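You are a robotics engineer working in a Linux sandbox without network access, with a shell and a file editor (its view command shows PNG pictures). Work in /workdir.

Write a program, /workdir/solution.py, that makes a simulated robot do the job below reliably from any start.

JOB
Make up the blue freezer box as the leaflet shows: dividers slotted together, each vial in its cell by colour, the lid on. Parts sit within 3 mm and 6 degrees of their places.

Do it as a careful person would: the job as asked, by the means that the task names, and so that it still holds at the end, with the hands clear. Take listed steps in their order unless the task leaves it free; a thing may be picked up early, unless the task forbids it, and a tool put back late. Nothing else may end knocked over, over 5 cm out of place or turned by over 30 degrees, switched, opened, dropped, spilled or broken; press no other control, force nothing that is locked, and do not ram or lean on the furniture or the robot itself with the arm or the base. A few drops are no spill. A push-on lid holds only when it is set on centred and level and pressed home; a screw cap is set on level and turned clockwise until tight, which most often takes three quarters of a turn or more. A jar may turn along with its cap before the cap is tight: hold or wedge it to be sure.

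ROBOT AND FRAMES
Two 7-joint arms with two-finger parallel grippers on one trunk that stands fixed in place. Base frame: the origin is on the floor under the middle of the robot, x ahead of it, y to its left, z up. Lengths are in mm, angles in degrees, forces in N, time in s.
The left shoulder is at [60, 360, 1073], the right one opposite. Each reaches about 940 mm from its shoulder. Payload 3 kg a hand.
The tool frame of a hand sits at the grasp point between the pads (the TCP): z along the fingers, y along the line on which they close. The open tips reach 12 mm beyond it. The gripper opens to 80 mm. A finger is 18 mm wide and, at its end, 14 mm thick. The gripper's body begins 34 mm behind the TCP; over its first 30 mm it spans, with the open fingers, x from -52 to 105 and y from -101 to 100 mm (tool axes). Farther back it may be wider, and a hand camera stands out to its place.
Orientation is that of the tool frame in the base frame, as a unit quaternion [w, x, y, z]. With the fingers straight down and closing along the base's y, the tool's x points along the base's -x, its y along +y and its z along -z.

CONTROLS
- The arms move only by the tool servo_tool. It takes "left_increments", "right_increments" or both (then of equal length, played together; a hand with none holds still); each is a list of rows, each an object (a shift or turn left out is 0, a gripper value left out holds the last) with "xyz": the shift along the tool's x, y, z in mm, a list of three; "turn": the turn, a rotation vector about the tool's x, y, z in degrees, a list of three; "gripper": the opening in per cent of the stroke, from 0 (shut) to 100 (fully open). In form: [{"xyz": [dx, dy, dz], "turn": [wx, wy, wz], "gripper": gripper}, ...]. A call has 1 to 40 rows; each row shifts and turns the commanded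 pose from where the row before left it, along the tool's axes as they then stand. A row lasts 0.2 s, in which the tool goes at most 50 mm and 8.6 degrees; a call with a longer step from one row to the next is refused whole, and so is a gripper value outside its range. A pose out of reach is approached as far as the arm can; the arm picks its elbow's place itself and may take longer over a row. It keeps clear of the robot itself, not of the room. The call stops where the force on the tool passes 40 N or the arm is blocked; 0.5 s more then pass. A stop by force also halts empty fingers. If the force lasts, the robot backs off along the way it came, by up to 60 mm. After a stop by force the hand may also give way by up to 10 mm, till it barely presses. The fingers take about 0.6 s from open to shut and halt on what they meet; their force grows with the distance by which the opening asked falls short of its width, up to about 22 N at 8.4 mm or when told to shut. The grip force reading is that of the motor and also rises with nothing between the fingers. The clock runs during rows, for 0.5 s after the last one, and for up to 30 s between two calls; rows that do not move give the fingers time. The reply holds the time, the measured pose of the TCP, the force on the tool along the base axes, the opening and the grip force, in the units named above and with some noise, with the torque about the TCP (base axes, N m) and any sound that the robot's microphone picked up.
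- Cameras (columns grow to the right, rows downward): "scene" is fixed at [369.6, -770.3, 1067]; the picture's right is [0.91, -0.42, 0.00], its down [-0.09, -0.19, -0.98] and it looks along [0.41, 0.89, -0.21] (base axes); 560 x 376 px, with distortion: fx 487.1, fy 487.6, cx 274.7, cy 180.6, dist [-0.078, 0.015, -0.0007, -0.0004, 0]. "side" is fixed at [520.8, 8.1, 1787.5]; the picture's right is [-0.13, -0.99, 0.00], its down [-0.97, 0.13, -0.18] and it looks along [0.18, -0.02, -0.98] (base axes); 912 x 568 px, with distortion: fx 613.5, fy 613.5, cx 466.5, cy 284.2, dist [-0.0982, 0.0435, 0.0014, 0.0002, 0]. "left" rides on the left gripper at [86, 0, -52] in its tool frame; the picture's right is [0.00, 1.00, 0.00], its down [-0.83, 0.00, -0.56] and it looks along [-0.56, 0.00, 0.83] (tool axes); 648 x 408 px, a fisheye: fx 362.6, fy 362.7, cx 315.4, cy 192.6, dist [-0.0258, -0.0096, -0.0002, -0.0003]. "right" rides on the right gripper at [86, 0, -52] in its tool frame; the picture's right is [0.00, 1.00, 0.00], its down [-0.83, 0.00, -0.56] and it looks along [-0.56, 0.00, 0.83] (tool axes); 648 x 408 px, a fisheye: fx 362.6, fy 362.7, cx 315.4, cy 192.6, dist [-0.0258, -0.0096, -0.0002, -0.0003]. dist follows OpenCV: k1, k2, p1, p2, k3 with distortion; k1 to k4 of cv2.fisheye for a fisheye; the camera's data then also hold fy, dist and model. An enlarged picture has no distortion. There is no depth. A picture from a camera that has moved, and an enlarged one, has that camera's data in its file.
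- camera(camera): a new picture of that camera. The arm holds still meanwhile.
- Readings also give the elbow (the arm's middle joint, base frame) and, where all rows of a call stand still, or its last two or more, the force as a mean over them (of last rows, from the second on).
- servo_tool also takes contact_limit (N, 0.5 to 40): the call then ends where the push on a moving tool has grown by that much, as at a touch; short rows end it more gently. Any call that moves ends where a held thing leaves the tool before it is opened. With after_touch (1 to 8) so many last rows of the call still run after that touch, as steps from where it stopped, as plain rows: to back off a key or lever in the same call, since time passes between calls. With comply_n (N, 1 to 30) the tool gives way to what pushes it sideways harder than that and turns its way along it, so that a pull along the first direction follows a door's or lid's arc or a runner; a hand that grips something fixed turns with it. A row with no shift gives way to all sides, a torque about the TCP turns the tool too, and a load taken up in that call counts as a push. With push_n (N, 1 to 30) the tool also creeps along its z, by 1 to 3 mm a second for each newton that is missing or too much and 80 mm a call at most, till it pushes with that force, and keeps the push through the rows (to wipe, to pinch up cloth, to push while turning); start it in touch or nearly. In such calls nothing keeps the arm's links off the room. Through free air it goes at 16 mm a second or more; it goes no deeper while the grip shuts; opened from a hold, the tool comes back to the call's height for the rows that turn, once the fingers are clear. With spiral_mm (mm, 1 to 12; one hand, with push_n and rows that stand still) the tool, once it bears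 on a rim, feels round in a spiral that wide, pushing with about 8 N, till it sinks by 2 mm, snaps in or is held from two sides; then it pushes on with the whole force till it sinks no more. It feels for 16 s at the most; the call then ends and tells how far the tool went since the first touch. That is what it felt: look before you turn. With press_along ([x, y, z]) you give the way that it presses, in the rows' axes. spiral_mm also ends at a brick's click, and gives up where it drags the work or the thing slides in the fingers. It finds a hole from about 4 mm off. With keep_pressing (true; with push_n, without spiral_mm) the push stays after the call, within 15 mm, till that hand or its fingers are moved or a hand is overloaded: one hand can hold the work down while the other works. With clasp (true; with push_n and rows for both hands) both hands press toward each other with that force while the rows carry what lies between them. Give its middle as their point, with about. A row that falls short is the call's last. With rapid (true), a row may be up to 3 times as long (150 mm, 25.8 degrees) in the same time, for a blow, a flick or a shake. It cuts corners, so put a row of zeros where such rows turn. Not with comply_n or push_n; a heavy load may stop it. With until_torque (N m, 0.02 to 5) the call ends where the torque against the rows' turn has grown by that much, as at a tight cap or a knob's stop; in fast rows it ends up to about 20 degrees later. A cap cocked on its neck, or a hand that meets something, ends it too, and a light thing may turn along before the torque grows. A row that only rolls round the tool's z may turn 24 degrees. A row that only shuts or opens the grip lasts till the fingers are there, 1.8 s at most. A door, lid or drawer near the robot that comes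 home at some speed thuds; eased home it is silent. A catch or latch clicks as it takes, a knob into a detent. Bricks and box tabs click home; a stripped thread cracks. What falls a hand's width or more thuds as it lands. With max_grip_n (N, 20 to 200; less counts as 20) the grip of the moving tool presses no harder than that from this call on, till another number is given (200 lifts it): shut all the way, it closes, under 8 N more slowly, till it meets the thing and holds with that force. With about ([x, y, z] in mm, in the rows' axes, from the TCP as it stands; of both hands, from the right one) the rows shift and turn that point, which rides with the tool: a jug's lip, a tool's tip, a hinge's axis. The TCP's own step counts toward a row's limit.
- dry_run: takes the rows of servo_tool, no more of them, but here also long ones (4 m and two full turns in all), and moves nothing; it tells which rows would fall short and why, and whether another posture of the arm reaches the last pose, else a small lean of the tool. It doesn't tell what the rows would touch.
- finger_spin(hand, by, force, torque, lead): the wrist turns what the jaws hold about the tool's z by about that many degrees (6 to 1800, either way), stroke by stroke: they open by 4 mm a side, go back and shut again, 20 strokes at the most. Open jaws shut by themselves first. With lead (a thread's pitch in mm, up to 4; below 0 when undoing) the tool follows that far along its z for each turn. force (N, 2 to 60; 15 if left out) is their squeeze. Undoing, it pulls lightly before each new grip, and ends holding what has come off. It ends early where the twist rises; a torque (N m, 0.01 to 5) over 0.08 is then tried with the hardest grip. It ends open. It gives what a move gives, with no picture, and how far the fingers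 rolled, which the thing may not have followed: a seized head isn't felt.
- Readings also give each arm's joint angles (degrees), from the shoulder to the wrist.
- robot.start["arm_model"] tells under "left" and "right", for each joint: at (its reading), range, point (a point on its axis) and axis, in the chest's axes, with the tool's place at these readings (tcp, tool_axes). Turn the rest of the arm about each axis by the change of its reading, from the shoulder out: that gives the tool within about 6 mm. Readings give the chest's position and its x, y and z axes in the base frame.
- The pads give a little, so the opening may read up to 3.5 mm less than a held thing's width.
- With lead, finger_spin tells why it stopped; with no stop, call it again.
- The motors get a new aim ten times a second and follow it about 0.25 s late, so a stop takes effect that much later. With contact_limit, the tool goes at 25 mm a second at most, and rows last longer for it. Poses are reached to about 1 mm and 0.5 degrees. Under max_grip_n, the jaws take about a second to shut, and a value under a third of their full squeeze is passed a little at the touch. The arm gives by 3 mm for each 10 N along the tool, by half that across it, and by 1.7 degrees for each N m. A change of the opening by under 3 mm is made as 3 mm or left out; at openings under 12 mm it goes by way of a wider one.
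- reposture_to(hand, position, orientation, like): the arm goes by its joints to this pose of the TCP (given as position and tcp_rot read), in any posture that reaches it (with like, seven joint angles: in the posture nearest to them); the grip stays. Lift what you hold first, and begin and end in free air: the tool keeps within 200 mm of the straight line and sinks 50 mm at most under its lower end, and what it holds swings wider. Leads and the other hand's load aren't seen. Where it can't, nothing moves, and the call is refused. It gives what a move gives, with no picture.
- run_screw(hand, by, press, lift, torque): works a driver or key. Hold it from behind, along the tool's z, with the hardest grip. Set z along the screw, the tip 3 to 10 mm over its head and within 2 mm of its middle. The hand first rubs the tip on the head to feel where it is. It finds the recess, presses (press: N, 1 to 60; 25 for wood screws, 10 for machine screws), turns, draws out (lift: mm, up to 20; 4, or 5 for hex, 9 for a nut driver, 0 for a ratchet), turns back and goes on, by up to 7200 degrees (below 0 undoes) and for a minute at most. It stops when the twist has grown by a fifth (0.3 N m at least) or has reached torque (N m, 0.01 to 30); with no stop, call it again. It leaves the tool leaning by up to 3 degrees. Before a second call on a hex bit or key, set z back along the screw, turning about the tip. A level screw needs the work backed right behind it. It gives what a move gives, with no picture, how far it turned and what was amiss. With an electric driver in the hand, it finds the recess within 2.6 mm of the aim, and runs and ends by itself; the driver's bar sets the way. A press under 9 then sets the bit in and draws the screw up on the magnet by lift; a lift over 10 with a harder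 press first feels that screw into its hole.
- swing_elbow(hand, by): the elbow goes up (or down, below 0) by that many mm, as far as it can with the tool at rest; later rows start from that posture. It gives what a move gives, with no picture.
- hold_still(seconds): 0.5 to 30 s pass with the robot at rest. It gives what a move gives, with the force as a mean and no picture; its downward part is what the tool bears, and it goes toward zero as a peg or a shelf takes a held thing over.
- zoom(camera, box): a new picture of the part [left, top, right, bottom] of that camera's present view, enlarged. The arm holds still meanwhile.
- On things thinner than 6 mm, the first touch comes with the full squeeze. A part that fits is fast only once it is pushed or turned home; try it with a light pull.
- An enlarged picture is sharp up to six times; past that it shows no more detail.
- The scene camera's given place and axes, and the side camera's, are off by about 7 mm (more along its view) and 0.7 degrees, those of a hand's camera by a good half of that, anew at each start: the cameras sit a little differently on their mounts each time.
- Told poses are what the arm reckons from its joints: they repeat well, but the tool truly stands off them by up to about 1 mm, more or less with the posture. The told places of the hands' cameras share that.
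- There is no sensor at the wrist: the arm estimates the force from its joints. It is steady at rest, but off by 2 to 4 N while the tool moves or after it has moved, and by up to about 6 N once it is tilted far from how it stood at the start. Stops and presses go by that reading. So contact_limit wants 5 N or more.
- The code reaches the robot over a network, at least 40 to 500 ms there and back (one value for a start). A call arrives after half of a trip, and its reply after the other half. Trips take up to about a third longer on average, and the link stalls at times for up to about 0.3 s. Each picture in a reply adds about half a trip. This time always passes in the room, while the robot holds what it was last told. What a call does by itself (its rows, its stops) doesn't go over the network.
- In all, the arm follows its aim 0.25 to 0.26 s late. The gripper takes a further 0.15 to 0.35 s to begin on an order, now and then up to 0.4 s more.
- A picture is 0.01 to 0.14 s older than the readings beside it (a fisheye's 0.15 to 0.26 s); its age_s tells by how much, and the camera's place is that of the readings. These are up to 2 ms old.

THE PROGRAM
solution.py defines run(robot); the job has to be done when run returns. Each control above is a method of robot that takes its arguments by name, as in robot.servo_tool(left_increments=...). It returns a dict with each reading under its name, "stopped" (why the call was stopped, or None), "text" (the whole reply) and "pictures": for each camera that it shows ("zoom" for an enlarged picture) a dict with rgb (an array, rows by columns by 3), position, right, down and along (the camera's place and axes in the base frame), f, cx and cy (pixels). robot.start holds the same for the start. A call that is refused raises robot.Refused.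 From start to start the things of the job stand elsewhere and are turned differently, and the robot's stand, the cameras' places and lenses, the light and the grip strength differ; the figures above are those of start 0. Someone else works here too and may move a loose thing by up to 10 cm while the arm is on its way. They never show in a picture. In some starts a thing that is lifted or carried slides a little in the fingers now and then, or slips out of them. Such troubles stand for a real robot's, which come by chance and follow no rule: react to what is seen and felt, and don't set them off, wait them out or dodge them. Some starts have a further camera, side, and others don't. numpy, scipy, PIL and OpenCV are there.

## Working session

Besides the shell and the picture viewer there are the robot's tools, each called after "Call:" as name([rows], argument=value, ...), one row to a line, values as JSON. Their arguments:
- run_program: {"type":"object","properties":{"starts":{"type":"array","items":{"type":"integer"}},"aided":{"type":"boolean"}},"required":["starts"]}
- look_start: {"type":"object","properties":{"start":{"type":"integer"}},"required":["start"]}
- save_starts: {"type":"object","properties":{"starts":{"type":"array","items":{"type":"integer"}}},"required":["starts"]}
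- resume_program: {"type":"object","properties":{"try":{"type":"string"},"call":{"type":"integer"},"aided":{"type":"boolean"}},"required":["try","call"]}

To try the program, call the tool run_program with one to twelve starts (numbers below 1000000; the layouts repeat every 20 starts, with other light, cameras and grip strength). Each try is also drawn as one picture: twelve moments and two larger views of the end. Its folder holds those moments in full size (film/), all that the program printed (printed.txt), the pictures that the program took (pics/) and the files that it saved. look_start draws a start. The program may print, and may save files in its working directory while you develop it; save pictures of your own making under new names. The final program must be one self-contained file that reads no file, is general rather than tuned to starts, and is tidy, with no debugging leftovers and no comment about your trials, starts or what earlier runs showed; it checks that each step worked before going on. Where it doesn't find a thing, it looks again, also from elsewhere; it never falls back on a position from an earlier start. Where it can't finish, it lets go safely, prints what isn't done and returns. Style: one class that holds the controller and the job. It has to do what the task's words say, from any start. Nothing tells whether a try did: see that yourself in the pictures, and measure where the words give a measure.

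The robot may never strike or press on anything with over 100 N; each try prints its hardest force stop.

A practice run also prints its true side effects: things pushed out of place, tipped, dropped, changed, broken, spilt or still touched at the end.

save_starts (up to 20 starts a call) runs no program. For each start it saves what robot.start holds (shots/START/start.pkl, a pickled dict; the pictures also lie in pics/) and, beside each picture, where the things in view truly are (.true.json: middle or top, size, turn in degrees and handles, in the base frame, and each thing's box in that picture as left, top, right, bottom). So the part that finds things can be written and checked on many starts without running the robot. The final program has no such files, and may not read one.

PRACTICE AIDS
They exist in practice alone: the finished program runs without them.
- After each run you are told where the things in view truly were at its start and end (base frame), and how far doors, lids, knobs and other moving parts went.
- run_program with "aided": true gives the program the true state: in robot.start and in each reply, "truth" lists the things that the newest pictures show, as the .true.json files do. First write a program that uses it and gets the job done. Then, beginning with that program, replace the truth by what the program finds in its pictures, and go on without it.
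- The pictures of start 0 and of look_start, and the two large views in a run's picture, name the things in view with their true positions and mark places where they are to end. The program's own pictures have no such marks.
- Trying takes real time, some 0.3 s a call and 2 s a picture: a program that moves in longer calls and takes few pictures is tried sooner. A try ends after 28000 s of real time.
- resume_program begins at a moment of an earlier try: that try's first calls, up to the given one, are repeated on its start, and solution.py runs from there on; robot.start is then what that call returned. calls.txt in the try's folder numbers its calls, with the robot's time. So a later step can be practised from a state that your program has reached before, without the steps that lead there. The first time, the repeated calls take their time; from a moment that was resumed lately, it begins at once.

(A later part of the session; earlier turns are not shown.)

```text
   [76] t=124.1 servo left [681.9, 343.7, 941.3] w 1.6 F [0.0, 1.2, -0.5]  
   [77] t=126.5 repos left [679.4, 100.1, 941.6] w 1.6 F [0.2, -0.1, -2.2]  
   [78] t=128.9 servo left [678.8, 99.7, 857.8] w 1.6 F [1.0, 0.2, -0.1]  
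   [79] t=130.1 servo right [587.4, -112.9, 1032.0] w 80.0 F [-0.5, -0.2, -1.8]  
   [79] REFUSED reposture_to: it found no way there; nothing moved
Traceback (most recent call last):
  File "solution.py", line 1376, in run
    job.run()
    ~~~~~~~^^
  File "solution.py", line 1310, in run
    self.fill(seat)
    ~~~~~~~~~^^^^^^
  File "solution.py", line 1302, in fill
    self.set_in(best)
    ~~~~~~~~~~~^^^^^^
  File "solution.py", line 1260, in set_in
    self.watch_from(OTHER[hand], moved(self.box.pose, (0, 0, 50)),
    ~~~~~~~~~~~~~~~^^^^^^^^^^^^^^^^^^^^^^^^^^^^^^^^^^^^^^^^^^^^^^^
  File "solution.py", line 1211, in watch_from
    self.travel(hand, tool)
    ~~~~~~~~~~~^^^^^^^^^^^^
  File "solution.py", line 898, in travel
    self.swing(hand, self.overhead(goal))
    ~~~~~~~~~~^^^^^^^^^^^^^^^^^^^^^^^^^^^
  File "solution.py", line 884, in swing
    self.reposture(hand, pose, joints)
    ~~~~~~~~~~~~~~^^^^^^^^^^^^^^^^^^^^
  File "solution.py", line 888, in reposture
    stopped = self.command("reposture_to", hand=hand, orientation=[w, x, y, z],
  File "solution.py", line 798, in command
    self.readings = getattr(self.robot, control)(**arguments)
                    ~~~~~~~~~~~~~~~~~~~~~~~~~~~~^^^^^^^^^^^^^
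  File "solution.py", line 1355, in call
    reply = getattr(self._robot, name)(**arguments)
Refused: it found no way there; nothing moved
real time 166 cpu 10

start 6: the program ran to its end; ended at 118 s after 81 calls; force stops 0; side effects: cb long0 is still touched; picture: runs/012_start6/film.png
truly, at the start (base frame, mm): long divider middle [661.0, 241.0, 770.0], turned -82.0 degrees; long divider middle [699.0, 246.0, 770.0], turned -82.0 degrees; short divider middle [573.0, 274.0, 770.0], turned -82.0 degrees; short divider middle [586.0, 185.0, 770.0], turned -82.0 degrees; short divider middle [613.0, 279.0, 770.0], turned -82.0 degrees; short divider middle [626.0, 190.0, 770.0], turned -82.0 degrees; red vial middle [643.0, -119.0, 753.0], turned 31.0 degrees; yellow vial middle [598.0, -208.0, 781.0], turned -93.0 degrees; purple vial middle [596.0, -248.0, 781.0], turned -93.0 degrees; green vial middle [594.0, -288.0, 781.0], turned -93.0 degrees; purple vial middle [637.0, -190.0, 781.0], turned -93.0 degrees; red vial middle [635.0, -230.0, 781.0], turned -93.0 degrees; yellow vial middle [524.0, -251.0, 748.0], turned 90.0 degrees; box lid middle [715.0, -234.0, 783.0], turned -93.0 degrees; vial board middle [663.0, -232.0, 755.0], turned -93.0 degrees; divider board middle [629.0, 236.0, 751.0], turned -82.0 degrees
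truly, at the end (base frame, mm): long divider middle [680.0, 0.0, 836.0], turned -90.0 degrees; long divider middle [699.0, 246.0, 770.0], turned -82.0 degrees; short divider middle [573.0, 274.0, 770.0], turned -82.0 degrees; short divider middle [586.0, 185.0, 770.0], turned -82.0 degrees; short divider middle [613.0, 279.0, 770.0], turned -82.0 degrees; short divider middle [626.0, 190.0, 770.0], turned -82.0 degrees; red vial middle [643.0, -119.0, 753.0], turned 31.0 degrees; yellow vial middle [598.0, -208.0, 781.0], turned -93.0 degrees; purple vial middle [596.0, -248.0, 781.0], turned -93.0 degrees; green vial middle [594.0, -288.0, 781.0], turned -93.0 degrees; purple vial middle [637.0, -190.0, 781.0], turned -93.0 degrees; red vial middle [635.0, -230.0, 781.0], turned -93.0 degrees; yellow vial middle [524.0, -251.0, 748.0], turned 90.0 degrees; box lid middle [715.0, -234.0, 783.0], turned -93.0 degrees; freezer box middle [668.0, 0.0, 775.0], turned -90.0 degrees; chill block middle [668.0, 0.0, 754.0], turned -90.0 degrees
g divider n=1 q=0.95 at [660.81 241.87 750.63] yaw -81.5 lean 0.3 d [-0.18 -0.74 -0.01] [-0.24 -0.01 -0.05]
   [73] t=107.0 servo left [661.5, 241.8, 810.0] w 12.5 F [1.0, 1.6, -0.7]  
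   [74] t=109.0 servo left [661.1, 241.8, 789.4] w 12.5 F [-0.6, 0.2, 0.4] {'contact_limit': 10} 
   [75] t=110.3 servo left [661.1, 241.8, 789.6] w 1.8 F [-0.5, 0.2, 0.0]  
   [76] t=112.2 servo left [661.0, 242.0, 819.9] w 1.8 F [-0.2, -0.6, -1.2]  
   [77] t=113.7 servo left [662.0, 242.1, 939.4] w 1.8 F [2.4, 0.7, -2.8]  
   [78] t=115.3 repos left [679.7, 0.8, 939.4] w 1.8 F [1.3, -0.3, -0.7]  
   [79] t=116.8 servo left [680.5, 0.6, 855.5] w 1.8 F [0.0, 0.4, -0.2]  
   [80] t=117.9 servo right [605.2, -213.0, 1032.4] w 80.1 F [-0.6, 0.1, -0.3]  
   [80] REFUSED reposture_to: it found no way there; nothing moved
Traceback (most recent call last):
  File "solution.py", line 1376, in run
    job.run()
    ~~~~~~~^^
  File "solution.py", line 1310, in run
    self.fill(seat)
    ~~~~~~~~~^^^^^^
  File "solution.py", line 1302, in fill
    self.set_in(best)
    ~~~~~~~~~~~^^^^^^
  File "solution.py", line 1260, in set_in
    self.watch_from(OTHER[hand], moved(self.box.pose, (0, 0, 50)),
    ~~~~~~~~~~~~~~~^^^^^^^^^^^^^^^^^^^^^^^^^^^^^^^^^^^^^^^^^^^^^^^
  File "solution.py", line 1211, in watch_from
    self.travel(hand, tool)
    ~~~~~~~~~~~^^^^^^^^^^^^
  File "solution.py", line 898, in travel
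    self.swing(hand, self.overhead(goal))
    ~~~~~~~~~~^^^^^^^^^^^^^^^^^^^^^^^^^^^
  File "solution.py", line 884, in swing
    self.reposture(hand, pose, joints)
    ~~~~~~~~~~~~~~^^^^^^^^^^^^^^^^^^^^
  File "solution.py", line 888, in reposture
    stopped = self.command("reposture_to", hand=hand, orientation=[w, x, y, z],
  File "solution.py", line 798, in command
    self.readings = getattr(self.robot, control)(**arguments)
                    ~~~~~~~~~~~~~~~~~~~~~~~~~~~~^^^^^^^^^^^^^
  File "solution.py", line 1355, in call
    reply = getattr(self._robot, name)(**arguments)
Refused: it found no way there; nothing moved
real time 157 cpu 11

start 9: the program ran to its end; ended at 389 s after 309 calls; force stops 0; side effects: none; picture: runs/012_start9/film.png
truly, at the start (base frame, mm): long divider middle [721.0, 188.0, 770.0], turned -77.0 degrees; long divider middle [758.0, 196.0, 770.0], turned -77.0 degrees; short divider middle [631.0, 212.0, 770.0], turned -77.0 degrees; short divider middle [652.0, 125.0, 770.0], turned -77.0 degrees; short divider middle [670.0, 222.0, 770.0], turned -77.0 degrees; short divider middle [691.0, 134.0, 770.0], turned -77.0 degrees; red vial middle [632.0, -220.0, 781.0], turned -90.0 degrees; yellow vial middle [632.0, -260.0, 781.0], turned -90.0 degrees; purple vial middle [632.0, -300.0, 781.0], turned -90.0 degrees; green vial middle [567.0, -323.0, 748.0], turned -14.0 degrees; purple vial middle [630.0, -184.0, 771.0], turned -137.0 degrees; red vial middle [670.0, -280.0, 781.0], turned -90.0 degrees; yellow vial middle [670.0, -320.0, 781.0], turned -90.0 degrees; box lid middle [750.0, -255.0, 783.0], turned -76.0 degrees; divider board middle [690.0, 180.0, 751.0], turned -77.0 degrees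; freezer box middle [718.0, -50.0, 775.0], turned -90.0 degrees
truly, at the end (base frame, mm): long divider middle [729.0, -50.0, 782.0], turned -90.0 degrees; long divider middle [706.0, -50.0, 782.0], turned -90.0 degrees; short divider middle [718.0, -84.0, 782.0], turned 0.0 degrees; short divider middle [718.0, -62.0, 782.0], turned 180.0 degrees; short divider middle [718.0, -17.0, 782.0], turned 0.0 degrees; short divider middle [718.0, -39.0, 782.0], turned 0.0 degrees; red vial middle [739.0, -27.0, 793.0], turned -110.0 degrees; yellow vial middle [632.0, -260.0, 781.0], turned -90.0 degrees; purple vial middle [632.0, -300.0, 781.0], turned -90.0 degrees; green vial middle [567.0, -323.0, 748.0], turned -14.0 degrees; purple vial middle [739.0, -72.0, 793.0], turned -124.0 degrees; red vial middle [670.0, -280.0, 781.0], turned -90.0 degrees; yellow vial middle [670.0, -320.0, 781.0], turned -90.0 degrees; box lid middle [750.0, -255.0, 783.0], turned -76.0 degrees; freezer box middle [717.0, -50.0, 775.0], turned -90.0 degrees; chill block middle [718.0, -50.0, 754.0], turned -90.0 degrees
.17 -0.12] [ 0.   -0.01  0.02]
   [296] fit tie_to_box  box n=1 q=0.70 at [716.66 -50.89 762.56] yaw -90.1 lean 0.1 d [ 0.64 -0.36  0.32] [-0.    0.    0.04]
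   [296] fit measure_load purple vial n=2 q=0.73 at [739.09 -72.56 846.51] yaw 29.9 lean 0.3 d [-0.5   0.67  2.15] [-0.22 -0.09 -0.  ]
   [297] t=375.7 servo right [740.4, -73.4, 868.5] w 16.1 F [-1.1, -0.2, 3.0]  
   [300] fit tie_to_box  box n=2 q=0.72 at [717.08 -50.38 762.13] yaw -90.1 lean 0.1 d [ 0.12  0.06 -0.11] [-0. -0.  0.]
   [300] fit tie_to_box  box n=1 q=0.98 at [717.23 -50.47 762.01] yaw -90.1 lean 0.1 d [ 0.09  0.14 -0.12] [ 0.01 -0.    0.01]
   [300] fit tie_to_box  box n=1 q=0.62 at [716.48 -50.66 762.28] yaw -90.0 lean 0.1 d [ 0.28 -0.6   0.15] [-0.   -0.    0.07]
   [300] fit measure_load purple vial n=2 q=0.73 at [739.61 -73.06 810.78] yaw 29.9 lean 0.4 d [ 0.01 -0.01 -0.43] [-0.24  0.01 -0.  ]
   [301] t=378.6 servo right [739.9, -73.3, 865.7] w 15.9 F [-1.0, -1.1, 2.6] {'contact_limit': 10} 
   stray [-0.13 -0.01  0.11]
   [302] t=379.6 servo right [740.0, -73.1, 862.9] w 15.9 F [-0.9, -0.9, 3.1] {'contact_limit': 10} 
   stray [-0.03  0.19 -0.19]
   [303] t=380.6 servo right [739.9, -73.0, 860.3] w 15.9 F [-0.3, -0.7, 3.1] {'contact_limit': 10} 
   stray [-0.13  0.29 -0.29]
   [304] t=384.6 servo right [739.6, -73.2, 820.2] w 15.9 F [-0.5, -0.8, 2.3] {'contact_limit': 10} 
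   end [-0.43  0.09  0.61] 0.0
   [305] t=385.9 servo right [739.6, -73.2, 820.2] w 28.1 F [-0.3, -0.8, 2.1]  
   [306] t=387.9 servo right [739.4, -73.0, 901.4] w 28.1 F [1.0, 0.1, -1.0]  
   [309] fit tie_to_box  box n=2 q=0.70 at [717.01 -50.32 762.15] yaw -90.2 lean 0.1 d [-0.06 -0.08  0.02] [-0.   -0.   -0.04]
   [309] fit tie_to_box  box n=1 q=0.98 at [717.23 -50.43 762.  ] yaw -90.1 lean 0.1 d [ 0.11  0.22 -0.15] [ 0.01 -0.    0.03]
   [309] fit tie_to_box  box n=1 q=0.65 at [716.17 -51.06 762.91] yaw -90.1 lean 0.1 d [ 0.74 -0.84  0.77] [-0.    0.    0.05]
   [309] fit check_seat purple vial n=2 q=0.69 at [738.53 -73.35 761.75] yaw 29.9 lean 1.0 d [-0.6   0.96 -0.34] [-0.87  0.51 -0.  ]
vial: shows 0.69, off by [-1.1  0.1 -0.3] [-0.9  0.5 -0. ]
Traceback (most recent call last):
  File "solution.py", line 1376, in run
    job.run()
    ~~~~~~~^^
  File "solution.py", line 1310, in run
    self.fill(seat)
    ~~~~~~~~~^^^^^^
  File "solution.py", line 1300, in fill
    raise RuntimeError(f"no way to bring a {seat.kind} to its seat")
RuntimeError: no way to bring a vial to its seat
real time 543 cpu 27

start 13: the program ran to its end; ended at 398 s after 327 calls; force stops 0; side effects: none; picture: runs/012_start13/film.png
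truly, at the start (base frame, mm): long divider middle [699.0, 234.0, 770.0], turned -82.0 degrees; long divider middle [736.0, 239.0, 770.0], turned -82.0 degrees; short divider middle [611.0, 267.0, 770.0], turned -82.0 degrees; short divider middle [623.0, 178.0, 770.0], turned -82.0 degrees; short divider middle [651.0, 273.0, 770.0], turned -82.0 degrees; short divider middle [663.0, 183.0, 770.0], turned -82.0 degrees; red vial middle [588.0, -129.0, 771.0], turned -111.0 degrees; yellow vial middle [582.0, -210.0, 781.0], turned -90.0 degrees; purple vial middle [582.0, -250.0, 781.0], turned -90.0 degrees; green vial middle [516.0, -273.0, 748.0], turned -91.0 degrees; purple vial middle [633.0, -129.0, 771.0], turned -114.0 degrees; red vial middle [620.0, -230.0, 781.0], turned -90.0 degrees; yellow vial middle [644.0, -328.0, 771.0], turned 108.0 degrees; box lid middle [716.0, -242.0, 783.0], turned -161.0 degrees; vial board middle [648.0, -230.0, 755.0], turned -90.0 degrees; divider board middle [667.0, 229.0, 751.0], turned -82.0 degrees
truly, at the end (base frame, mm): long divider middle [679.0, -1.0, 782.0], turned -90.0 degrees; long divider middle [656.0, 0.0, 782.0], turned -90.0 degrees; short divider middle [668.0, -34.0, 782.0], turned -1.0 degrees; short divider middle [667.0, -12.0, 782.0], turned 0.0 degrees; short divider middle [668.0, 33.0, 782.0], turned 0.0 degrees; short divider middle [667.0, 11.0, 782.0], turned 0.0 degrees; red vial middle [690.0, 22.0, 793.0], turned -104.0 degrees; yellow vial middle [582.0, -210.0, 781.0], turned -90.0 degrees; purple vial middle [582.0, -250.0, 781.0], turned -90.0 degrees; green vial middle [516.0, -273.0, 748.0], turned -91.0 degrees; purple vial middle [690.0, -22.0, 793.0], turned -108.0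 degrees; red vial middle [620.0, -230.0, 781.0], turned -90.0 degrees; yellow vial middle [644.0, -328.0, 771.0], turned 108.0 degrees; box lid middle [716.0, -242.0, 783.0], turned -161.0 degrees; freezer box middle [668.0, 0.0, 775.0], turned -90.0 degrees; chill block middle [668.0, 0.0, 754.0], turned -90.0 degrees
08 -0.06  0.38] [-0.01 -0.   -0.01]
   [314] fit tie_to_box  box n=1 q=0.95 at [668.71  -0.07 762.88] yaw -90.5 lean 0.1 d [ 1.43  0.62 -0.68] [-0.01  0.02  0.03]
   [314] fit measure_load purple vial n=2 q=0.78 at [690.52 -21.36 845.83] yaw -30.4 lean 0.2 d [-0.38  0.19  0.42] [-0.01  0.01 -0.  ]
   [315] t=384.8 servo left [690.1, -23.7, 867.3] w 16.2 F [0.8, -0.5, 0.0]  
   [318] fit tie_to_box  box n=2 q=0.74 at [668.2    1.44 763.56] yaw -90.5 lean 0.1 d [-0.09  0.09  0.01] [ 0.   -0.01 -0.01]
   [318] fit tie_to_box  box n=1 q=0.84 at [668.14   1.27 764.08] yaw -90.5 lean 0.1 d [ 0.16 -0.06  0.52] [-0.01 -0.01 -0.  ]
   [318] fit tie_to_box  box n=1 q=0.92 at [668.75  -0.01 762.87] yaw -90.5 lean 0.1 d [ 1.46  0.57 -0.69] [-0.01  0.02  0.03]
   [318] fit measure_load purple vial n=2 q=0.79 at [690.21 -21.57 811.78] yaw -30.4 lean 0.4 d [-0.12 -0.25 -0.35] [-0.21 -0.38 -0.  ]
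   [319] t=387.4 servo left [689.9, -23.9, 865.1] w 16.2 F [0.8, -0.6, -0.5] {'contact_limit': 10} 
   stray [-0.51 -0.2  -0.01]
   [320] t=388.4 servo left [690.1, -23.8, 862.4] w 16.2 F [-1.7, -0.1, 0.8] {'contact_limit': 10} 
   stray [-0.31 -0.1  -0.21]
   [321] t=389.4 servo left [690.6, -23.8, 860.1] w 16.2 F [-3.1, -0.8, 0.1] {'contact_limit': 10} 
   stray [ 0.19 -0.1  -0.01]
   [322] t=393.4 servo left [690.6, -23.1, 819.5] w 16.2 F [0.5, 2.2, 1.9] {'contact_limit': 10} 
   end [0.19 0.6  0.39] 0.0
   [323] t=394.7 servo left [690.6, -23.0, 819.5] w 28.1 F [0.4, 2.2, 1.8]  
   [324] t=396.7 servo left [690.7, -23.2, 901.8] w 28.1 F [1.5, -0.2, -1.7]  
   [327] fit tie_to_box  box n=2 q=0.80 at [668.06   1.18 763.77] yaw -90.5 lean 0.1 d [ 0.26 -0.14  0.21] [-0.   -0.01  0.04]
   [327] fit tie_to_box  box n=1 q=0.90 at [668.     1.11 764.1 ] yaw -90.5 lean 0.1 d [ 0.07 -0.05  0.32] [-0.01 -0.   -0.  ]
   [327] fit tie_to_box  box n=1 q=0.96 at [668.75  -0.07 762.95] yaw -90.5 lean 0.1 d [ 1.25  0.71 -0.82] [-0.01  0.02  0.01]
   [327] fit check_seat purple vial n=2 q=0.69 at [690.91 -21.81 763.8 ] yaw -30.5 lean 1.4 d [-0.68  0.4   0.27] [-0.69 -1.37 -0.  ]
vial: shows 0.69, off by [ 0.6 -0.3  0.3] [-0.7 -1.4 -0. ]
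Traceback (most recent call last):
  File "solution.py", line 1376, in run
    job.run()
    ~~~~~~~^^
  File "solution.py", line 1310, in run
    self.fill(seat)
    ~~~~~~~~~^^^^^^
  File "solution.py", line 1300, in fill
    raise RuntimeError(f"no way to bring a {seat.kind} to its seat")
RuntimeError: no way to bring a vial to its seat
real time 578 cpu 29

start 14: the program ran to its end; ended at 12 s after 9 calls; force stops 0; side effects: none; picture: runs/012_start14/film.png
truly, at the start (base frame, mm): long divider middle [701.0, 235.0, 770.0], turned -80.0 degrees; long divider middle [739.0, 242.0, 770.0], turned -80.0 degrees; short divider middle [613.0, 265.0, 770.0], turned -80.0 degrees; short divider middle [629.0, 176.0, 770.0], turned -80.0 degrees; short divider middle [652.0, 272.0, 770.0], turned -80.0 degrees; short divider middle [668.0, 184.0, 770.0], turned -80.0 degrees; red vial middle [648.0, -129.0, 771.0], turned -141.0 degrees; yellow vial middle [630.0, -208.0, 781.0], turned -92.0 degrees; purple vial middle [629.0, -248.0, 781.0], turned -92.0 degrees; green vial middle [653.0, -346.0, 748.0], turned 174.0 degrees; purple vial middle [669.0, -189.0, 781.0], turned -92.0 degrees; red vial middle [667.0, -229.0, 781.0], turned -92.0 degrees; yellow vial middle [600.0, -305.0, 781.0], turned -45.0 degrees; box lid middle [750.0, -219.0, 783.0], turned 75.0 degrees; divider board middle [670.0, 230.0, 751.0], turned -80.0 degrees; vial board middle [695.0, -230.0, 755.0], turned -92.0 degrees
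truly, at the end (base frame, mm): long divider middle [701.0, 235.0, 770.0], turned -80.0 degrees; long divider middle [739.0, 242.0, 770.0], turned -80.0 degrees; short divider middle [613.0, 265.0, 770.0], turned -80.0 degrees; short divider middle [629.0, 176.0, 770.0], turned -80.0 degrees; short divider middle [652.0, 272.0, 770.0], turned -80.0 degrees; short divider middle [668.0, 184.0, 770.0], turned -80.0 degrees; red vial middle [648.0, -129.0, 771.0], turned -141.0 degrees; yellow vial middle [630.0, -208.0, 781.0], turned -92.0 degrees; purple vial middle [629.0, -248.0, 781.0], turned -92.0 degrees; green vial middle [653.0, -346.0, 748.0], turned 174.0 degrees; purple vial middle [669.0, -189.0, 781.0], turned -92.0 degrees; red vial middle [667.0, -229.0, 781.0], turned -92.0 degrees; yellow vial middle [600.0, -305.0, 781.0], turned -45.0 degrees; box lid middle [750.0, -219.0, 783.0], turned 75.0 degrees; freezer box middle [718.0, 0.0, 775.0], turned -90.0 degrees; chill block middle [718.0, 0.0, 754.0], turned -90.0 degrees
   [1] t=1.7 repos left [471.0, 203.0, 1106.3] w 80.1 F [1.4, 2.7, -0.2]  
   [2] t=3.3 repos right [471.0, -143.2, 1106.1] w 80.1 F [1.1, -1.4, 1.5]  
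   [5] fit <genexpr>  box n=2 q=0.69 at [718.23  -1.96 743.94] yaw -90.6 lean 0.0 d [ 5.95 -0.51 -6.44] [ 0.03  0.02 -0.06]
   [5] fit <genexpr>  leaflet n=2 q=0.33 at [877.91  40.84 849.49] yaw -72.9 lean 65.8 d [-7.96 -2.42 -5.06] [ 2.83 -1.79 -0.44]
   [5] fit <genexpr>  leaflet n=2 q=0.50 at [887.83  40.15 838.58] yaw -92.7 lean 61.4 d [ -0.68 -12.89  -8.54] [-1.71 -2.02  2.93]
   [6] t=9.5 repos left [745.5, 109.2, 917.1] w 80.1 F [-0.4, 0.6, -0.3]  
   [8] fit calibrate  box n=1 q=0.80 at [717.46  -5.1  751.32] yaw -90.1 lean 0.1 d [ 3.16 -0.79  7.38] [0.1  0.02 0.42]
   [8] REFUSED reposture_to: it found no way there; nothing moved
Traceback (most recent call last):
  File "solution.py", line 1376, in run
    job.run()
    ~~~~~~~^^
  File "solution.py", line 1306, in run
    self.survey()
    ~~~~~~~~~~~^^
  File "solution.py", line 1040, in survey
    box.pose = self.calibrate(hand)
               ~~~~~~~~~~~~~~^^^^^^
  File "solution.py", line 1003, in calibrate
    self.swing(hand, tool)
    ~~~~~~~~~~^^^^^^^^^^^^
  File "solution.py", line 884, in swing
    self.reposture(hand, pose, joints)
    ~~~~~~~~~~~~~~^^^^^^^^^^^^^^^^^^^^
  File "solution.py", line 888, in reposture
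    stopped = self.command("reposture_to", hand=hand, orientation=[w, x, y, z],
  File "solution.py", line 798, in command
    self.readings = getattr(self.robot, control)(**arguments)
                    ~~~~~~~~~~~~~~~~~~~~~~~~~~~~^^^^^^^^^^^^^
  File "solution.py", line 1355, in call
    reply = getattr(self._robot, name)(**arguments)
Refused: it found no way there; nothing moved
real time 18 cpu 2

start 15: the program ran to its end; ended at 622 s after 502 calls; force stops 0; side effects: none; picture: runs/012_start15/film.png
truly, at the start (base frame, mm): long divider middle [680.0, 285.0, 770.0], turned -90.0 degrees; long divider middle [718.0, 285.0, 770.0], turned -90.0 degrees; short divider middle [598.0, 330.0, 770.0], turned -90.0 degrees; short divider middle [598.0, 240.0, 770.0], turned -90.0 degrees; short divider middle [638.0, 330.0, 770.0], turned -90.0 degrees; short divider middle [638.0, 240.0, 770.0], turned -90.0 degrees; red vial middle [582.0, -120.0, 781.0], turned -90.0 degrees; yellow vial middle [582.0, -160.0, 781.0], turned -90.0 degrees; purple vial middle [582.0, -200.0, 781.0], turned -90.0 degrees; green vial middle [582.0, -240.0, 781.0], turned -90.0 degrees; purple vial middle [622.0, -85.0, 771.0], turned -76.0 degrees; red vial middle [620.0, -180.0, 781.0], turned -90.0 degrees; yellow vial middle [535.0, -217.0, 771.0], turned -76.0 degrees; box lid middle [700.0, -180.0, 783.0], turned -90.0 degrees; vial board middle [648.0, -180.0, 755.0], turned -90.0 degrees; freezer box middle [668.0, 50.0, 775.0], turned -90.0 degrees
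truly, at the end (base frame, mm): long divider middle [679.0, 50.0, 782.0], turned -90.0 degrees; long divider middle [657.0, 50.0, 782.0], turned -90.0 degrees; short divider middle [668.0, 17.0, 782.0], turned -1.0 degrees; short divider middle [668.0, 39.0, 782.0], turned 0.0 degrees; short divider middle [668.0, 84.0, 782.0], turned 0.0 degrees; short divider middle [668.0, 61.0, 782.0], turned 0.0 degrees; red vial middle [646.0, 28.0, 793.0], turned -45.0 degrees; yellow vial middle [668.0, 95.0, 793.0], turned -81.0 degrees; purple vial middle [647.0, 73.0, 793.0], turned -109.0 degrees; green vial middle [668.0, 51.0, 793.0], turned -131.0 degrees; purple vial middle [691.0, 28.0, 793.0], turned -77.0 degrees; red vial middle [690.0, 73.0, 793.0], turned -77.0 degrees; yellow vial middle [668.0, 6.0, 793.0], turned -70.0 degrees; box lid middle [668.0, 51.0, 811.0], turned -90.0 degrees; divider board middle [648.0, 285.0, 751.0], turned -90.0 degrees; vial board middle [648.0, -180.0, 755.0], turned -90.0 degrees
it tie_to_box  box n=1 q=0.59 at [667.15  50.14 762.7 ] yaw -90.7 lean 0.2 d [ 0.2  -0.08  0.1 ] [ 0.    0.   -0.01]
   [484] fit measure_load  lid n=2 q=0.55 at [666.67  51.88 846.72] yaw 89.5 lean 1.0 d [1.5  1.21 2.35] [0.79 0.13 0.16]
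   [485] t=600.6 servo right [668.8, 49.3, 864.6] w 11.5 F [-0.2, 0.7, -0.3]  
   [488] fit tie_to_box  box n=2 q=0.72 at [667.43  50.27 762.51] yaw -90.6 lean 0.2 d [ 0.06  0.21 -0.08] [ 0.   -0.    0.12]
   [488] fit tie_to_box  box n=1 q=0.95 at [667.57  50.13 762.37] yaw -90.6 lean 0.2 d [ 0.13  0.14 -0.14] [ 0.01 -0.01 -0.01]
   [488] fit tie_to_box  box n=1 q=0.45 at [666.84  50.11 762.94] yaw -90.6 lean 0.2 d [ 0.16 -0.59  0.42] [-0.   -0.   -0.01]
   [488] fit measure_load  lid n=2 q=0.61 at [668.57  48.89 800.03] yaw 88.7 lean 0.9 d [-0.72 -0.69 -1.47] [-0.55  0.72 -0.65]
   [489] t=603.1 servo right [667.8, 49.8, 864.1] w 11.5 F [-0.9, 0.5, 0.0] {'contact_limit': 10} 
   stray [-0.55 -0.16  0.63]
   [490] t=604.1 servo right [668.9, 50.0, 860.1] w 11.5 F [-0.4, 1.5, -0.7] {'contact_limit': 10} 
   stray [ 0.55  0.04 -0.87]
   [491] t=605.1 servo right [667.8, 50.4, 858.3] w 11.5 F [0.2, 1.0, 0.5] {'contact_limit': 10} 
   stray [-0.55  0.44 -0.17]
   [492] t=607.0 servo right [668.1, 49.6, 843.7] w 11.5 F [-0.5, 1.1, -1.2] {'contact_limit': 10} 
   end [-0.25 -0.36  0.23] 0.0
   [493] t=609.6 servo right [668.3, 50.1, 842.8] w 11.5 F [-0.5, -0.5, 11.5] {'contact_limit': 25} 
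   [494] t=611.6 servo right [668.2, 50.0, 842.9] w 22.8 F [-0.2, 0.7, -0.8]  
   [495] t=613.4 servo right [667.3, 49.4, 900.0] w 22.8 F [-0.7, 1.8, -0.4]  
   [496] t=614.1 servo right [669.0, 50.3, 908.7] w 22.8 F [-0.2, 0.7, -0.5]  
   [499] fit tie_to_box  box n=2 q=0.65 at [667.27  50.68 762.6 ] yaw -90.9 lean 0.2 d [-0.41 -0.16  0.09] [-0.01 -0.   -0.31]
   [499] fit tie_to_box  box n=1 q=0.83 at [667.57  50.6  762.53] yaw -90.8 lean 0.2 d [ 0.07  0.3  -0.07] [-0.01 -0.03  0.11]
   [499] fit tie_to_box  box n=1 q=0.59 at [667.24  50.31 762.8 ] yaw -90.8 lean 0.2 d [ 0.38 -0.03  0.2 ] [-0.    0.01  0.05]
   [499] fit check_seat  lid n=2 q=0.71 at [667.08  50.71 778.92] yaw 89.6 lean 0.3 d [0.27 0.39 0.4 ] [ 0.02 -0.16  0.15]
lid: shows 0.71, off by [0.4 0.4 0.4] [ 0.  -0.2  0.1]
   [500] t=618.4 repos left [429.3, 413.8, 1070.5] w 79.8 F [2.0, -0.8, -0.4]  
   [501] t=619.1 servo right [668.1, 49.6, 940.5] w 22.8 F [1.1, 0.8, -0.4]  
   [502] t=621.9 repos right [430.1, -413.7, 1071.0] w 22.8 F [-0.4, 0.9, -0.6]  
real time 932 cpu 38

start 17: the program ran to its end; ended at 25 s after 21 calls; force stops 0; side effects: none; picture: runs/012_start17/film.png
truly, at the start (base frame, mm): long divider middle [718.0, 347.0, 770.0], turned -76.0 degrees; long divider middle [754.0, 357.0, 770.0], turned -76.0 degrees; short divider middle [627.0, 371.0, 770.0], turned -76.0 degrees; short divider middle [649.0, 283.0, 770.0], turned -76.0 degrees; short divider middle [666.0, 380.0, 770.0], turned -76.0 degrees; short divider middle [688.0, 293.0, 770.0], turned -76.0 degrees; red vial middle [643.0, -26.0, 771.0], turned 166.0 degrees; yellow vial middle [632.0, -110.0, 781.0], turned -90.0 degrees; purple vial middle [632.0, -150.0, 781.0], turned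 -90.0 degrees; green vial middle [632.0, -190.0, 781.0], turned -90.0 degrees; purple vial middle [670.0, -90.0, 781.0], turned -90.0 degrees; red vial middle [670.0, -130.0, 781.0], turned -90.0 degrees; yellow vial middle [564.0, -179.0, 748.0], turned -101.0 degrees; box lid middle [750.0, -130.0, 783.0], turned -90.0 degrees; divider board middle [687.0, 339.0, 751.0], turned -76.0 degrees; vial board middle [698.0, -130.0, 755.0], turned -90.0 degrees
truly, at the end (base frame, mm): long divider middle [718.0, 347.0, 770.0], turned -76.0 degrees; long divider middle [754.0, 357.0, 770.0], turned -76.0 degrees; short divider middle [627.0, 371.0, 770.0], turned -76.0 degrees; short divider middle [649.0, 283.0, 770.0], turned -76.0 degrees; short divider middle [666.0, 380.0, 770.0], turned -76.0 degrees; short divider middle [688.0, 293.0, 770.0], turned -76.0 degrees; red vial middle [643.0, -26.0, 771.0], turned 166.0 degrees; yellow vial middle [632.0, -110.0, 781.0], turned -90.0 degrees; purple vial middle [632.0, -150.0, 781.0], turned -90.0 degrees; green vial middle [632.0, -190.0, 781.0], turned -90.0 degrees; purple vial middle [670.0, -90.0, 781.0], turned -90.0 degrees; red vial middle [670.0, -130.0, 781.0], turned -90.0 degrees; yellow vial middle [564.0, -179.0, 748.0], turned -101.0 degrees; box lid middle [750.0, -130.0, 783.0], turned -90.0 degrees; freezer box middle [718.0, 100.0, 775.0], turned -90.0 degrees; chill block middle [718.0, 100.0, 754.0], turned -90.0 degrees
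[-1.11 -0.48 -0.08]
   [5] fit <genexpr>  leaflet n=2 q=0.54 at [925.12   5.24 875.47] yaw -96.0 lean 64.3 d [ 7.41  3.6  -2.33] [ 1.27  0.96 -0.14]
   [6] t=8.6 repos left [732.6, 216.1, 936.0] w 80.1 F [1.2, 1.0, 1.2]  
   [8] fit calibrate  box n=1 q=0.80 at [720.6  102.54 767.21] yaw -90.0 lean 0.2 d [-1.07  1.58  3.89] [-0.23 -0.02 -0.69]
   [9] t=12.1 repos left [710.4, 87.3, 976.5] w 80.1 F [2.1, 2.6, 0.6]  
   [11] fit calibrate  box n=1 q=0.84 at [719.63  97.43 767.75] yaw -89.9 lean 0.1 d [ 5.17 -1.28  0.44] [ 0.12 -0.06  0.16]
   [12] t=15.7 repos left [639.5, 184.9, 936.1] w 80.1 F [3.0, -0.1, 0.8]  
   [14] fit calibrate  box n=1 q=0.93 at [719.28 100.75 762.05] yaw -90.2 lean 0.3 d [-1.44  0.38  0.09] [-0.29 -0.07 -0.13]
   [15] t=19.9 repos left [666.0, 98.6, 968.9] w 80.1 F [1.1, 1.0, -1.5]  
   [17] fit calibrate  box n=1 q=0.92 at [717.6   99.86 763.01] yaw -90.3 lean 0.3 d [ 0.36 -0.12  0.52] [-0.28 -0.12  0.02]
   [18] t=23.6 repos left [722.4, 117.9, 975.9] w 80.1 F [0.3, -0.8, -0.4]  
   [20] fit calibrate  box n=1 q=0.92 at [718.   100.09 762.19] yaw -90.3 lean 0.2 d [ 0.04  0.04 -0.12] [-0.2  -0.06  0.07]
   [20] REFUSED reposture_to: it found no way there; nothing moved
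Traceback (most recent call last):
  File "solution.py", line 1376, in run
    job.run()
    ~~~~~~~^^
  File "solution.py", line 1306, in run
    self.survey()
    ~~~~~~~~~~~^^
  File "solution.py", line 1040, in survey
    box.pose = self.calibrate(hand)
               ~~~~~~~~~~~~~~^^^^^^
  File "solution.py", line 1003, in calibrate
    self.swing(hand, tool)
    ~~~~~~~~~~^^^^^^^^^^^^
  File "solution.py", line 884, in swing
    self.reposture(hand, pose, joints)
    ~~~~~~~~~~~~~~^^^^^^^^^^^^^^^^^^^^
  File "solution.py", line 888, in reposture
    stopped = self.command("reposture_to", hand=hand, orientation=[w, x, y, z],
  File "solution.py", line 798, in command
    self.readings = getattr(self.robot, control)(**arguments)
                    ~~~~~~~~~~~~~~~~~~~~~~~~~~~~^^^^^^^^^^^^^
  File "solution.py", line 1355, in call
    reply = getattr(self._robot, name)(**arguments)
Refused: it found no way there; nothing moved
real time 40 cpu 2

start 19: the program ran to its end; ended at 26 s after 21 calls; force stops 0; side effects: none; picture: runs/012_start19/film.png
truly, at the start (base frame, mm): long divider middle [716.0, 337.0, 770.0], turned -77.0 degrees; long divider middle [753.0, 346.0, 770.0], turned -77.0 degrees; short divider middle [626.0, 362.0, 770.0], turned -77.0 degrees; short divider middle [646.0, 275.0, 770.0], turned -77.0 degrees; short divider middle [664.0, 371.0, 770.0], turned -77.0 degrees; short divider middle [685.0, 284.0, 770.0], turned -77.0 degrees; red vial middle [637.0, -36.0, 781.0], turned -94.0 degrees; yellow vial middle [635.0, -76.0, 781.0], turned -94.0 degrees; purple vial middle [632.0, -116.0, 781.0], turned -94.0 degrees; green vial middle [666.0, -219.0, 748.0], turned -4.0 degrees; purple vial middle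 [674.0, -58.0, 781.0], turned -94.0 degrees; red vial middle [671.0, -98.0, 781.0], turned -94.0 degrees; yellow vial middle [608.0, -151.0, 781.0], turned 157.0 degrees; box lid middle [763.0, -78.0, 783.0], turned -111.0 degrees; vial board middle [699.0, -100.0, 755.0], turned -94.0 degrees; divider board middle [685.0, 330.0, 751.0], turned -77.0 degrees
truly, at the end (base frame, mm): long divider middle [716.0, 337.0, 770.0], turned -77.0 degrees; long divider middle [753.0, 346.0, 770.0], turned -77.0 degrees; short divider middle [626.0, 362.0, 770.0], turned -77.0 degrees; short divider middle [646.0, 275.0, 770.0], turned -77.0 degrees; short divider middle [664.0, 371.0, 770.0], turned -77.0 degrees; short divider middle [685.0, 284.0, 770.0], turned -77.0 degrees; red vial middle [637.0, -36.0, 781.0], turned -94.0 degrees; yellow vial middle [635.0, -76.0, 781.0], turned -94.0 degrees; purple vial middle [632.0, -116.0, 781.0], turned -94.0 degrees; green vial middle [666.0, -219.0, 748.0], turned -4.0 degrees; purple vial middle [674.0, -58.0, 781.0], turned -94.0 degrees; red vial middle [671.0, -98.0, 781.0], turned -94.0 degrees; yellow vial middle [608.0, -151.0, 781.0], turned 157.0 degrees; box lid middle [763.0, -78.0, 783.0], turned -111.0 degrees; freezer box middle [718.0, 100.0, 775.0], turned -90.0 degrees; chill block middle [718.0, 100.0, 754.0], turned -90.0 degrees
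] [-1.25 -0.64  0.02]
   [5] fit <genexpr>  leaflet n=2 q=0.42 at [875.36  50.14 872.95] yaw -82.4 lean 64.6 d [-2.19 -4.66  0.95] [ 1.63 -0.16 -2.84]
   [6] t=8.7 repos left [702.1, 91.4, 979.8] w 79.9 F [1.6, -0.8, 0.5]  
   [8] fit calibrate  box n=1 q=0.89 at [719.9  100.52 761.9 ] yaw -90.2 lean 0.3 d [ 5.41  9.61 -4.75] [ 0.32 -0.17 -0.26]
   [9] t=12.2 repos left [631.1, 189.4, 939.5] w 79.9 F [1.9, -0.9, -2.0]  
   [11] fit calibrate  box n=1 q=0.95 at [717.79 101.88 761.09] yaw -90.3 lean 0.2 d [-1.33 -1.58 -0.92] [ 0.11 -0.18 -0.05]
   [12] t=16.5 repos left [715.4, 90.1, 979.0] w 79.9 F [0.4, 0.9, 0.7]  
   [14] fit calibrate  box n=1 q=0.92 at [717.71 100.53 760.97] yaw -90.4 lean 0.7 d [-0.37  0.14 -0.21] [-0.65 -0.3  -0.02]
   [15] t=20.4 repos left [657.5, 102.2, 972.5] w 79.9 F [1.5, -1.3, 0.3]  
   [17] fit calibrate  box n=1 q=0.93 at [717.42 100.95 761.57] yaw -90.4 lean 0.0 d [-0.57 -0.21  0.03] [-0.02  0.04 -0.06]
   [18] t=24.0 repos left [713.5, 122.1, 979.6] w 79.9 F [-1.5, 2.4, 0.2]  
   [20] fit calibrate  box n=1 q=0.93 at [717.18 100.96 761.74] yaw -90.3 lean 0.5 d [-0.27 -0.25  0.02] [0.18 0.42 0.03]
   [20] REFUSED reposture_to: it found no way there; nothing moved
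Traceback (most recent call last):
  File "solution.py", line 1376, in run
    job.run()
    ~~~~~~~^^
  File "solution.py", line 1306, in run
    self.survey()
    ~~~~~~~~~~~^^
  File "solution.py", line 1040, in survey
    box.pose = self.calibrate(hand)
               ~~~~~~~~~~~~~~^^^^^^
  File "solution.py", line 1003, in calibrate
    self.swing(hand, tool)
    ~~~~~~~~~~^^^^^^^^^^^^
  File "solution.py", line 884, in swing
    self.reposture(hand, pose, joints)
    ~~~~~~~~~~~~~~^^^^^^^^^^^^^^^^^^^^
  File "solution.py", line 888, in reposture
    stopped = self.command("reposture_to", hand=hand, orientation=[w, x, y, z],
  File "solution.py", line 798, in command
    self.readings = getattr(self.robot, control)(**arguments)
                    ~~~~~~~~~~~~~~~~~~~~~~~~~~~~^^^^^^^^^^^^^
  File "solution.py", line 1355, in call
    reply = getattr(self._robot, name)(**arguments)
Refused: it found no way there; nothing moved
real time 42 cpu 2

start 0: the program ran to its end; ended at 621 s after 488 calls; force stops 0; side effects: none; picture: runs/012_start0/film.png
truly, at the start (base frame, mm): long divider middle [762.0, 241.0, 770.0], turned -94.0 degrees; long divider middle [800.0, 239.0, 770.0], turned -94.0 degrees; short divider middle [683.0, 292.0, 770.0], turned -94.0 degrees; short divider middle [677.0, 202.0, 770.0], turned -94.0 degrees; short divider middle [723.0, 289.0, 770.0], turned -94.0 degrees; short divider middle [717.0, 199.0, 770.0], turned -94.0 degrees; red vial middle [687.0, -163.0, 781.0], turned -88.0 degrees; yellow vial middle [689.0, -203.0, 781.0], turned -88.0 degrees; purple vial middle [690.0, -243.0, 781.0], turned -88.0 degrees; green vial middle [648.0, -262.0, 771.0], turned 117.0 degrees; purple vial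 middle [726.0, -182.0, 781.0], turned -88.0 degrees; red vial middle [727.0, -222.0, 781.0], turned -88.0 degrees; yellow vial middle [729.0, -262.0, 781.0], turned -88.0 degrees; box lid middle [807.0, -219.0, 783.0], turned -88.0 degrees; divider board middle [730.0, 243.0, 751.0], turned -94.0 degrees; vial board middle [755.0, -221.0, 755.0], turned -88.0 degrees
truly, at the end (base frame, mm): long divider middle [780.0, 1.0, 782.0], turned -90.0 degrees; long divider middle [757.0, 1.0, 782.0], turned -90.0 degrees; short divider middle [769.0, -33.0, 782.0], turned 0.0 degrees; short divider middle [769.0, -11.0, 782.0], turned 0.0 degrees; short divider middle [768.0, 34.0, 782.0], turned 0.0 degrees; short divider middle [769.0, 12.0, 782.0], turned 0.0 degrees; red vial middle [791.0, 24.0, 793.0], turned -81.0 degrees; yellow vial middle [770.0, 45.0, 793.0], turned -71.0 degrees; purple vial middle [746.0, 23.0, 793.0], turned -105.0 degrees; green vial middle [770.0, 1.0, 793.0], turned 107.0 degrees; purple vial middle [791.0, -22.0, 793.0], turned -116.0 degrees; red vial middle [747.0, -21.0, 793.0], turned -102.0 degrees; yellow vial middle [769.0, -43.0, 793.0], turned -11.0 degrees; box lid middle [807.0, -219.0, 783.0], turned -88.0 degrees; freezer box middle [769.0, 1.0, 775.0], turned -90.0 degrees; chill block middle [768.0, 0.0, 754.0], turned -90.0 degrees
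.2 d [-0.01  0.01  0.06] [-0.   -0.03  0.11]
   [475] fit tie_to_box  box n=1 q=0.86 at [767.88   0.7  763.63] yaw -90.2 lean 0.2 d [-0.47 -0.48  0.95] [-0.    0.02 -0.17]
   [475] fit measure_load red vial n=2 q=0.71 at [743.85 -21.88 846.49] yaw -0.7 lean 0.5 d [-0.85  0.39  1.97] [-0.31  0.33  0.  ]
   [476] t=607.1 servo right [746.0, -22.0, 870.3] w 16.3 F [0.3, -0.6, 1.3]  
   [479] fit tie_to_box  box n=2 q=0.77 at [768.57   0.23 762.67] yaw -89.9 lean 0.2 d [-0.01  0.22 -0.01] [-0.   -0.    0.14]
   [479] fit tie_to_box  box n=1 q=0.88 at [768.45   0.24 762.75] yaw -89.8 lean 0.2 d [-0.03 -0.13  0.08] [ 0.   -0.03  0.07]
   [479] fit tie_to_box  box n=1 q=0.77 at [768.93   0.5  762.35] yaw -90.0 lean 0.2 d [-0.26  0.36 -0.32] [-0.    0.02 -0.16]
   [479] fit measure_load red vial n=2 q=0.69 at [746.15 -22.18 811.61] yaw -0.2 lean 0.0 d [ 0.24 -0.07 -0.08] [-0.04 -0.47  0.  ]
   [480] t=610.1 servo right [746.0, -21.5, 866.6] w 16.3 F [-0.6, 1.0, 0.9] {'contact_limit': 10} 
   stray [-0.39  0.7   0.19]
   [481] t=611.1 servo right [746.3, -22.7, 864.6] w 16.3 F [-0.9, -0.6, 2.1] {'contact_limit': 10} 
   stray [-0.09 -0.5   0.69]
   [482] t=612.1 servo right [746.5, -21.9, 861.6] w 16.3 F [-1.0, -0.5, 2.1] {'contact_limit': 10} 
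   stray [0.11 0.3  0.19]
   [483] t=616.1 servo right [746.6, -22.0, 821.9] w 16.3 F [-0.9, -1.4, 3.8] {'contact_limit': 10} 
   end [0.21 0.2  1.49] 0.0
   [484] t=617.5 servo right [747.0, -21.9, 820.8] w 27.4 F [-1.9, 0.6, 1.6]  
   [485] t=619.5 servo right [745.8, -22.2, 902.4] w 27.4 F [-0.5, 0.2, 2.0]  
   [488] fit tie_to_box  box n=2 q=0.81 at [768.49   0.16 762.63] yaw -90.0 lean 0.2 d [ 0.06 -0.08 -0.05] [-0.   -0.01 -0.12]
   [488] fit tie_to_box  box n=1 q=0.94 at [768.42   0.21 762.72] yaw -89.9 lean 0.2 d [-0.07 -0.07  0.09] [-0.   -0.04  0.11]
   [488] fit tie_to_box  box n=1 q=0.83 at [768.08   0.66 763.66] yaw -90.2 lean 0.2 d [-0.49 -0.42  1.04] [ 0.    0.02 -0.2 ]
   [488] fit check_seat red vial n=2 q=0.75 at [748.08 -22.28 762.2 ] yaw 0.1 lean 1.8 d [ 0.09  0.41 -0.55] [-0.39 -1.95  0.  ]
vial: shows 0.75, off by [ 2.   0.  -0.5] [-0.4 -2.   0. ]
Traceback (most recent call last):
  File "solution.py", line 1376, in run
    job.run()
    ~~~~~~~^^
  File "solution.py", line 1310, in run
    self.fill(seat)
    ~~~~~~~~~^^^^^^
  File "solution.py", line 1300, in fill
    raise RuntimeError(f"no way to bring a {seat.kind} to its seat")
RuntimeError: no way to bring a lid to its seat
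real time 934 cpu 38

start 11: the program ran to its end; ended at 323 s after 192 calls; force stops 0; side effects: none; picture: runs/012_start11/film.png
truly, at the start (base frame, mm): long divider middle [773.0, 358.0, 770.0], turned -75.0 degrees; long divider middle [810.0, 368.0, 770.0], turned -75.0 degrees; short divider middle [682.0, 380.0, 770.0], turned -75.0 degrees; short divider middle [706.0, 293.0, 770.0], turned -75.0 degrees; short divider middle [721.0, 390.0, 770.0], turned -75.0 degrees; short divider middle [744.0, 303.0, 770.0], turned -75.0 degrees; red vial middle [699.0, -9.0, 748.0], turned 174.0 degrees; yellow vial middle [686.0, -109.0, 781.0], turned -98.0 degrees; purple vial middle [680.0, -148.0, 781.0], turned -98.0 degrees; green vial middle [649.0, -198.0, 781.0], turned -163.0 degrees; purple vial middle [727.0, -94.0, 781.0], turned -98.0 degrees; red vial middle [721.0, -134.0, 781.0], turned -98.0 degrees; yellow vial middle [731.0, -253.0, 748.0], turned 172.0 degrees; box lid middle [811.0, -104.0, 783.0], turned 67.0 degrees; vial board middle [748.0, -138.0, 755.0], turned -98.0 degrees; freezer box middle [768.0, 100.0, 775.0], turned -90.0 degrees
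truly, at the end (base frame, mm): long divider middle [780.0, 100.0, 782.0], turned -90.0 degrees; long divider middle [757.0, 101.0, 782.0], turned -90.0 degrees; short divider middle [720.0, 199.0, 741.0], turned 13.0 degrees; short divider middle [768.0, 89.0, 782.0], turned 0.0 degrees; short divider middle [721.0, 390.0, 770.0], turned -75.0 degrees; short divider middle [769.0, 111.0, 782.0], turned 0.0 degrees; red vial middle [699.0, -9.0, 748.0], turned 174.0 degrees; yellow vial middle [686.0, -109.0, 781.0], turned -98.0 degrees; purple vial middle [680.0, -148.0, 781.0], turned -98.0 degrees; green vial middle [649.0, -198.0, 781.0], turned -163.0 degrees; purple vial middle [727.0, -94.0, 781.0], turned -98.0 degrees; red vial middle [721.0, -134.0, 781.0], turned -98.0 degrees; yellow vial middle [731.0, -253.0, 748.0], turned 172.0 degrees; box lid middle [811.0, -104.0, 783.0], turned 67.0 degrees; divider board middle [743.0, 350.0, 751.0], turned -75.0 degrees; freezer box middle [768.0, 100.0, 775.0], turned -90.0 degrees
_to_box  box n=2 q=0.81 at [768.3  100.44 763.2 ] yaw -89.6 lean 0.1 d [ 0.17 -0.18  0.17] [ 0.   -0.01 -0.04]
   [180] fit tie_to_box  box n=1 q=0.86 at [767.64  99.76 764.38] yaw -89.8 lean 0.1 d [ 0.68 -0.66  1.18] [-0.01  0.01 -0.18]
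   [180] fit tie_to_box  box n=1 q=0.96 at [768.4  100.58 763.09] yaw -89.5 lean 0.1 d [-0.14  0.1  -0.11] [-0.01 -0.01  0.07]
   [180] fit check_seat  short divider n=2 q=0.93 at [768.51 111.47 763.25] yaw 0.5 lean 0.3 d [-0.03 -0.43  0.24] [ 0.07 -0.28 -0.  ]
short divider: shows 0.93, off by [ 0.1 -0.4  0.2] [ 0.1 -0.3 -0. ]
   [181] t=301.4 servo left [767.7, 111.8, 865.9] w 12.7 F [1.5, -1.3, -1.9]  
   [182] t=302.9 servo left [768.2, 111.6, 940.5] w 12.7 F [1.2, -1.4, -2.3]  
   [183] t=306.4 repos left [682.0, 380.4, 940.9] w 12.7 F [2.6, -1.7, 0.3]  
   [184] t=308.1 servo left [682.1, 380.5, 860.9] w 12.7 F [1.3, -0.6, 0.3]  
   [186] fit pick  short divider n=1 q=0.86 at [682.94 379.29 752.16] yaw -74.8 lean 0.3 d [0.49 1.13 0.02] [-0.56  0.   -0.04]
   [187] t=311.7 servo left [683.1, 380.1, 811.1] w 12.7 F [2.8, -0.7, -1.3]  
   [188] t=314.1 servo left [683.4, 380.2, 790.7] w 12.7 F [2.2, -0.8, 1.0] {'contact_limit': 10} 
   [189] t=316.0 servo left [683.4, 380.2, 790.6] w 1.6 F [2.1, -1.0, 0.5]  
   [190] t=317.9 servo left [683.1, 379.8, 820.9] w 1.6 F [0.4, -2.3, -1.0]  
   [191] t=319.8 servo left [683.6, 380.2, 941.5] w 1.6 F [2.5, 0.4, -0.3]  
   [192] t=322.4 repos left [753.4, 238.7, 944.2] w 0.0 F [3.0, -2.8, -1.2]  stopped (left hand): the held thing left the tool; the commanded pose is now the measured one heard: thud
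Traceback (most recent call last):
  File "solution.py", line 1376, in run
    job.run()
    ~~~~~~~^^
  File "solution.py", line 1310, in run
    self.fill(seat)
    ~~~~~~~~~^^^^^^
  File "solution.py", line 1302, in fill
    self.set_in(best)
    ~~~~~~~~~~~^^^^^^
  File "solution.py", line 1259, in set_in
    self.travel(hand, tool_at(high))
    ~~~~~~~~~~~^^^^^^^^^^^^^^^^^^^^^
  File "solution.py", line 898, in travel
    self.swing(hand, self.overhead(goal))
    ~~~~~~~~~~^^^^^^^^^^^^^^^^^^^^^^^^^^^
  File "solution.py", line 884, in swing
    self.reposture(hand, pose, joints)
    ~~~~~~~~~~~~~~^^^^^^^^^^^^^^^^^^^^
  File "solution.py", line 893, in reposture
    raise RuntimeError(f"the {hand} hand was stopped: {stopped}")
RuntimeError: the left hand was stopped: stopped (left hand): the held thing left the tool; the commanded pose is now the measured one
real time 421 cpu 20
```

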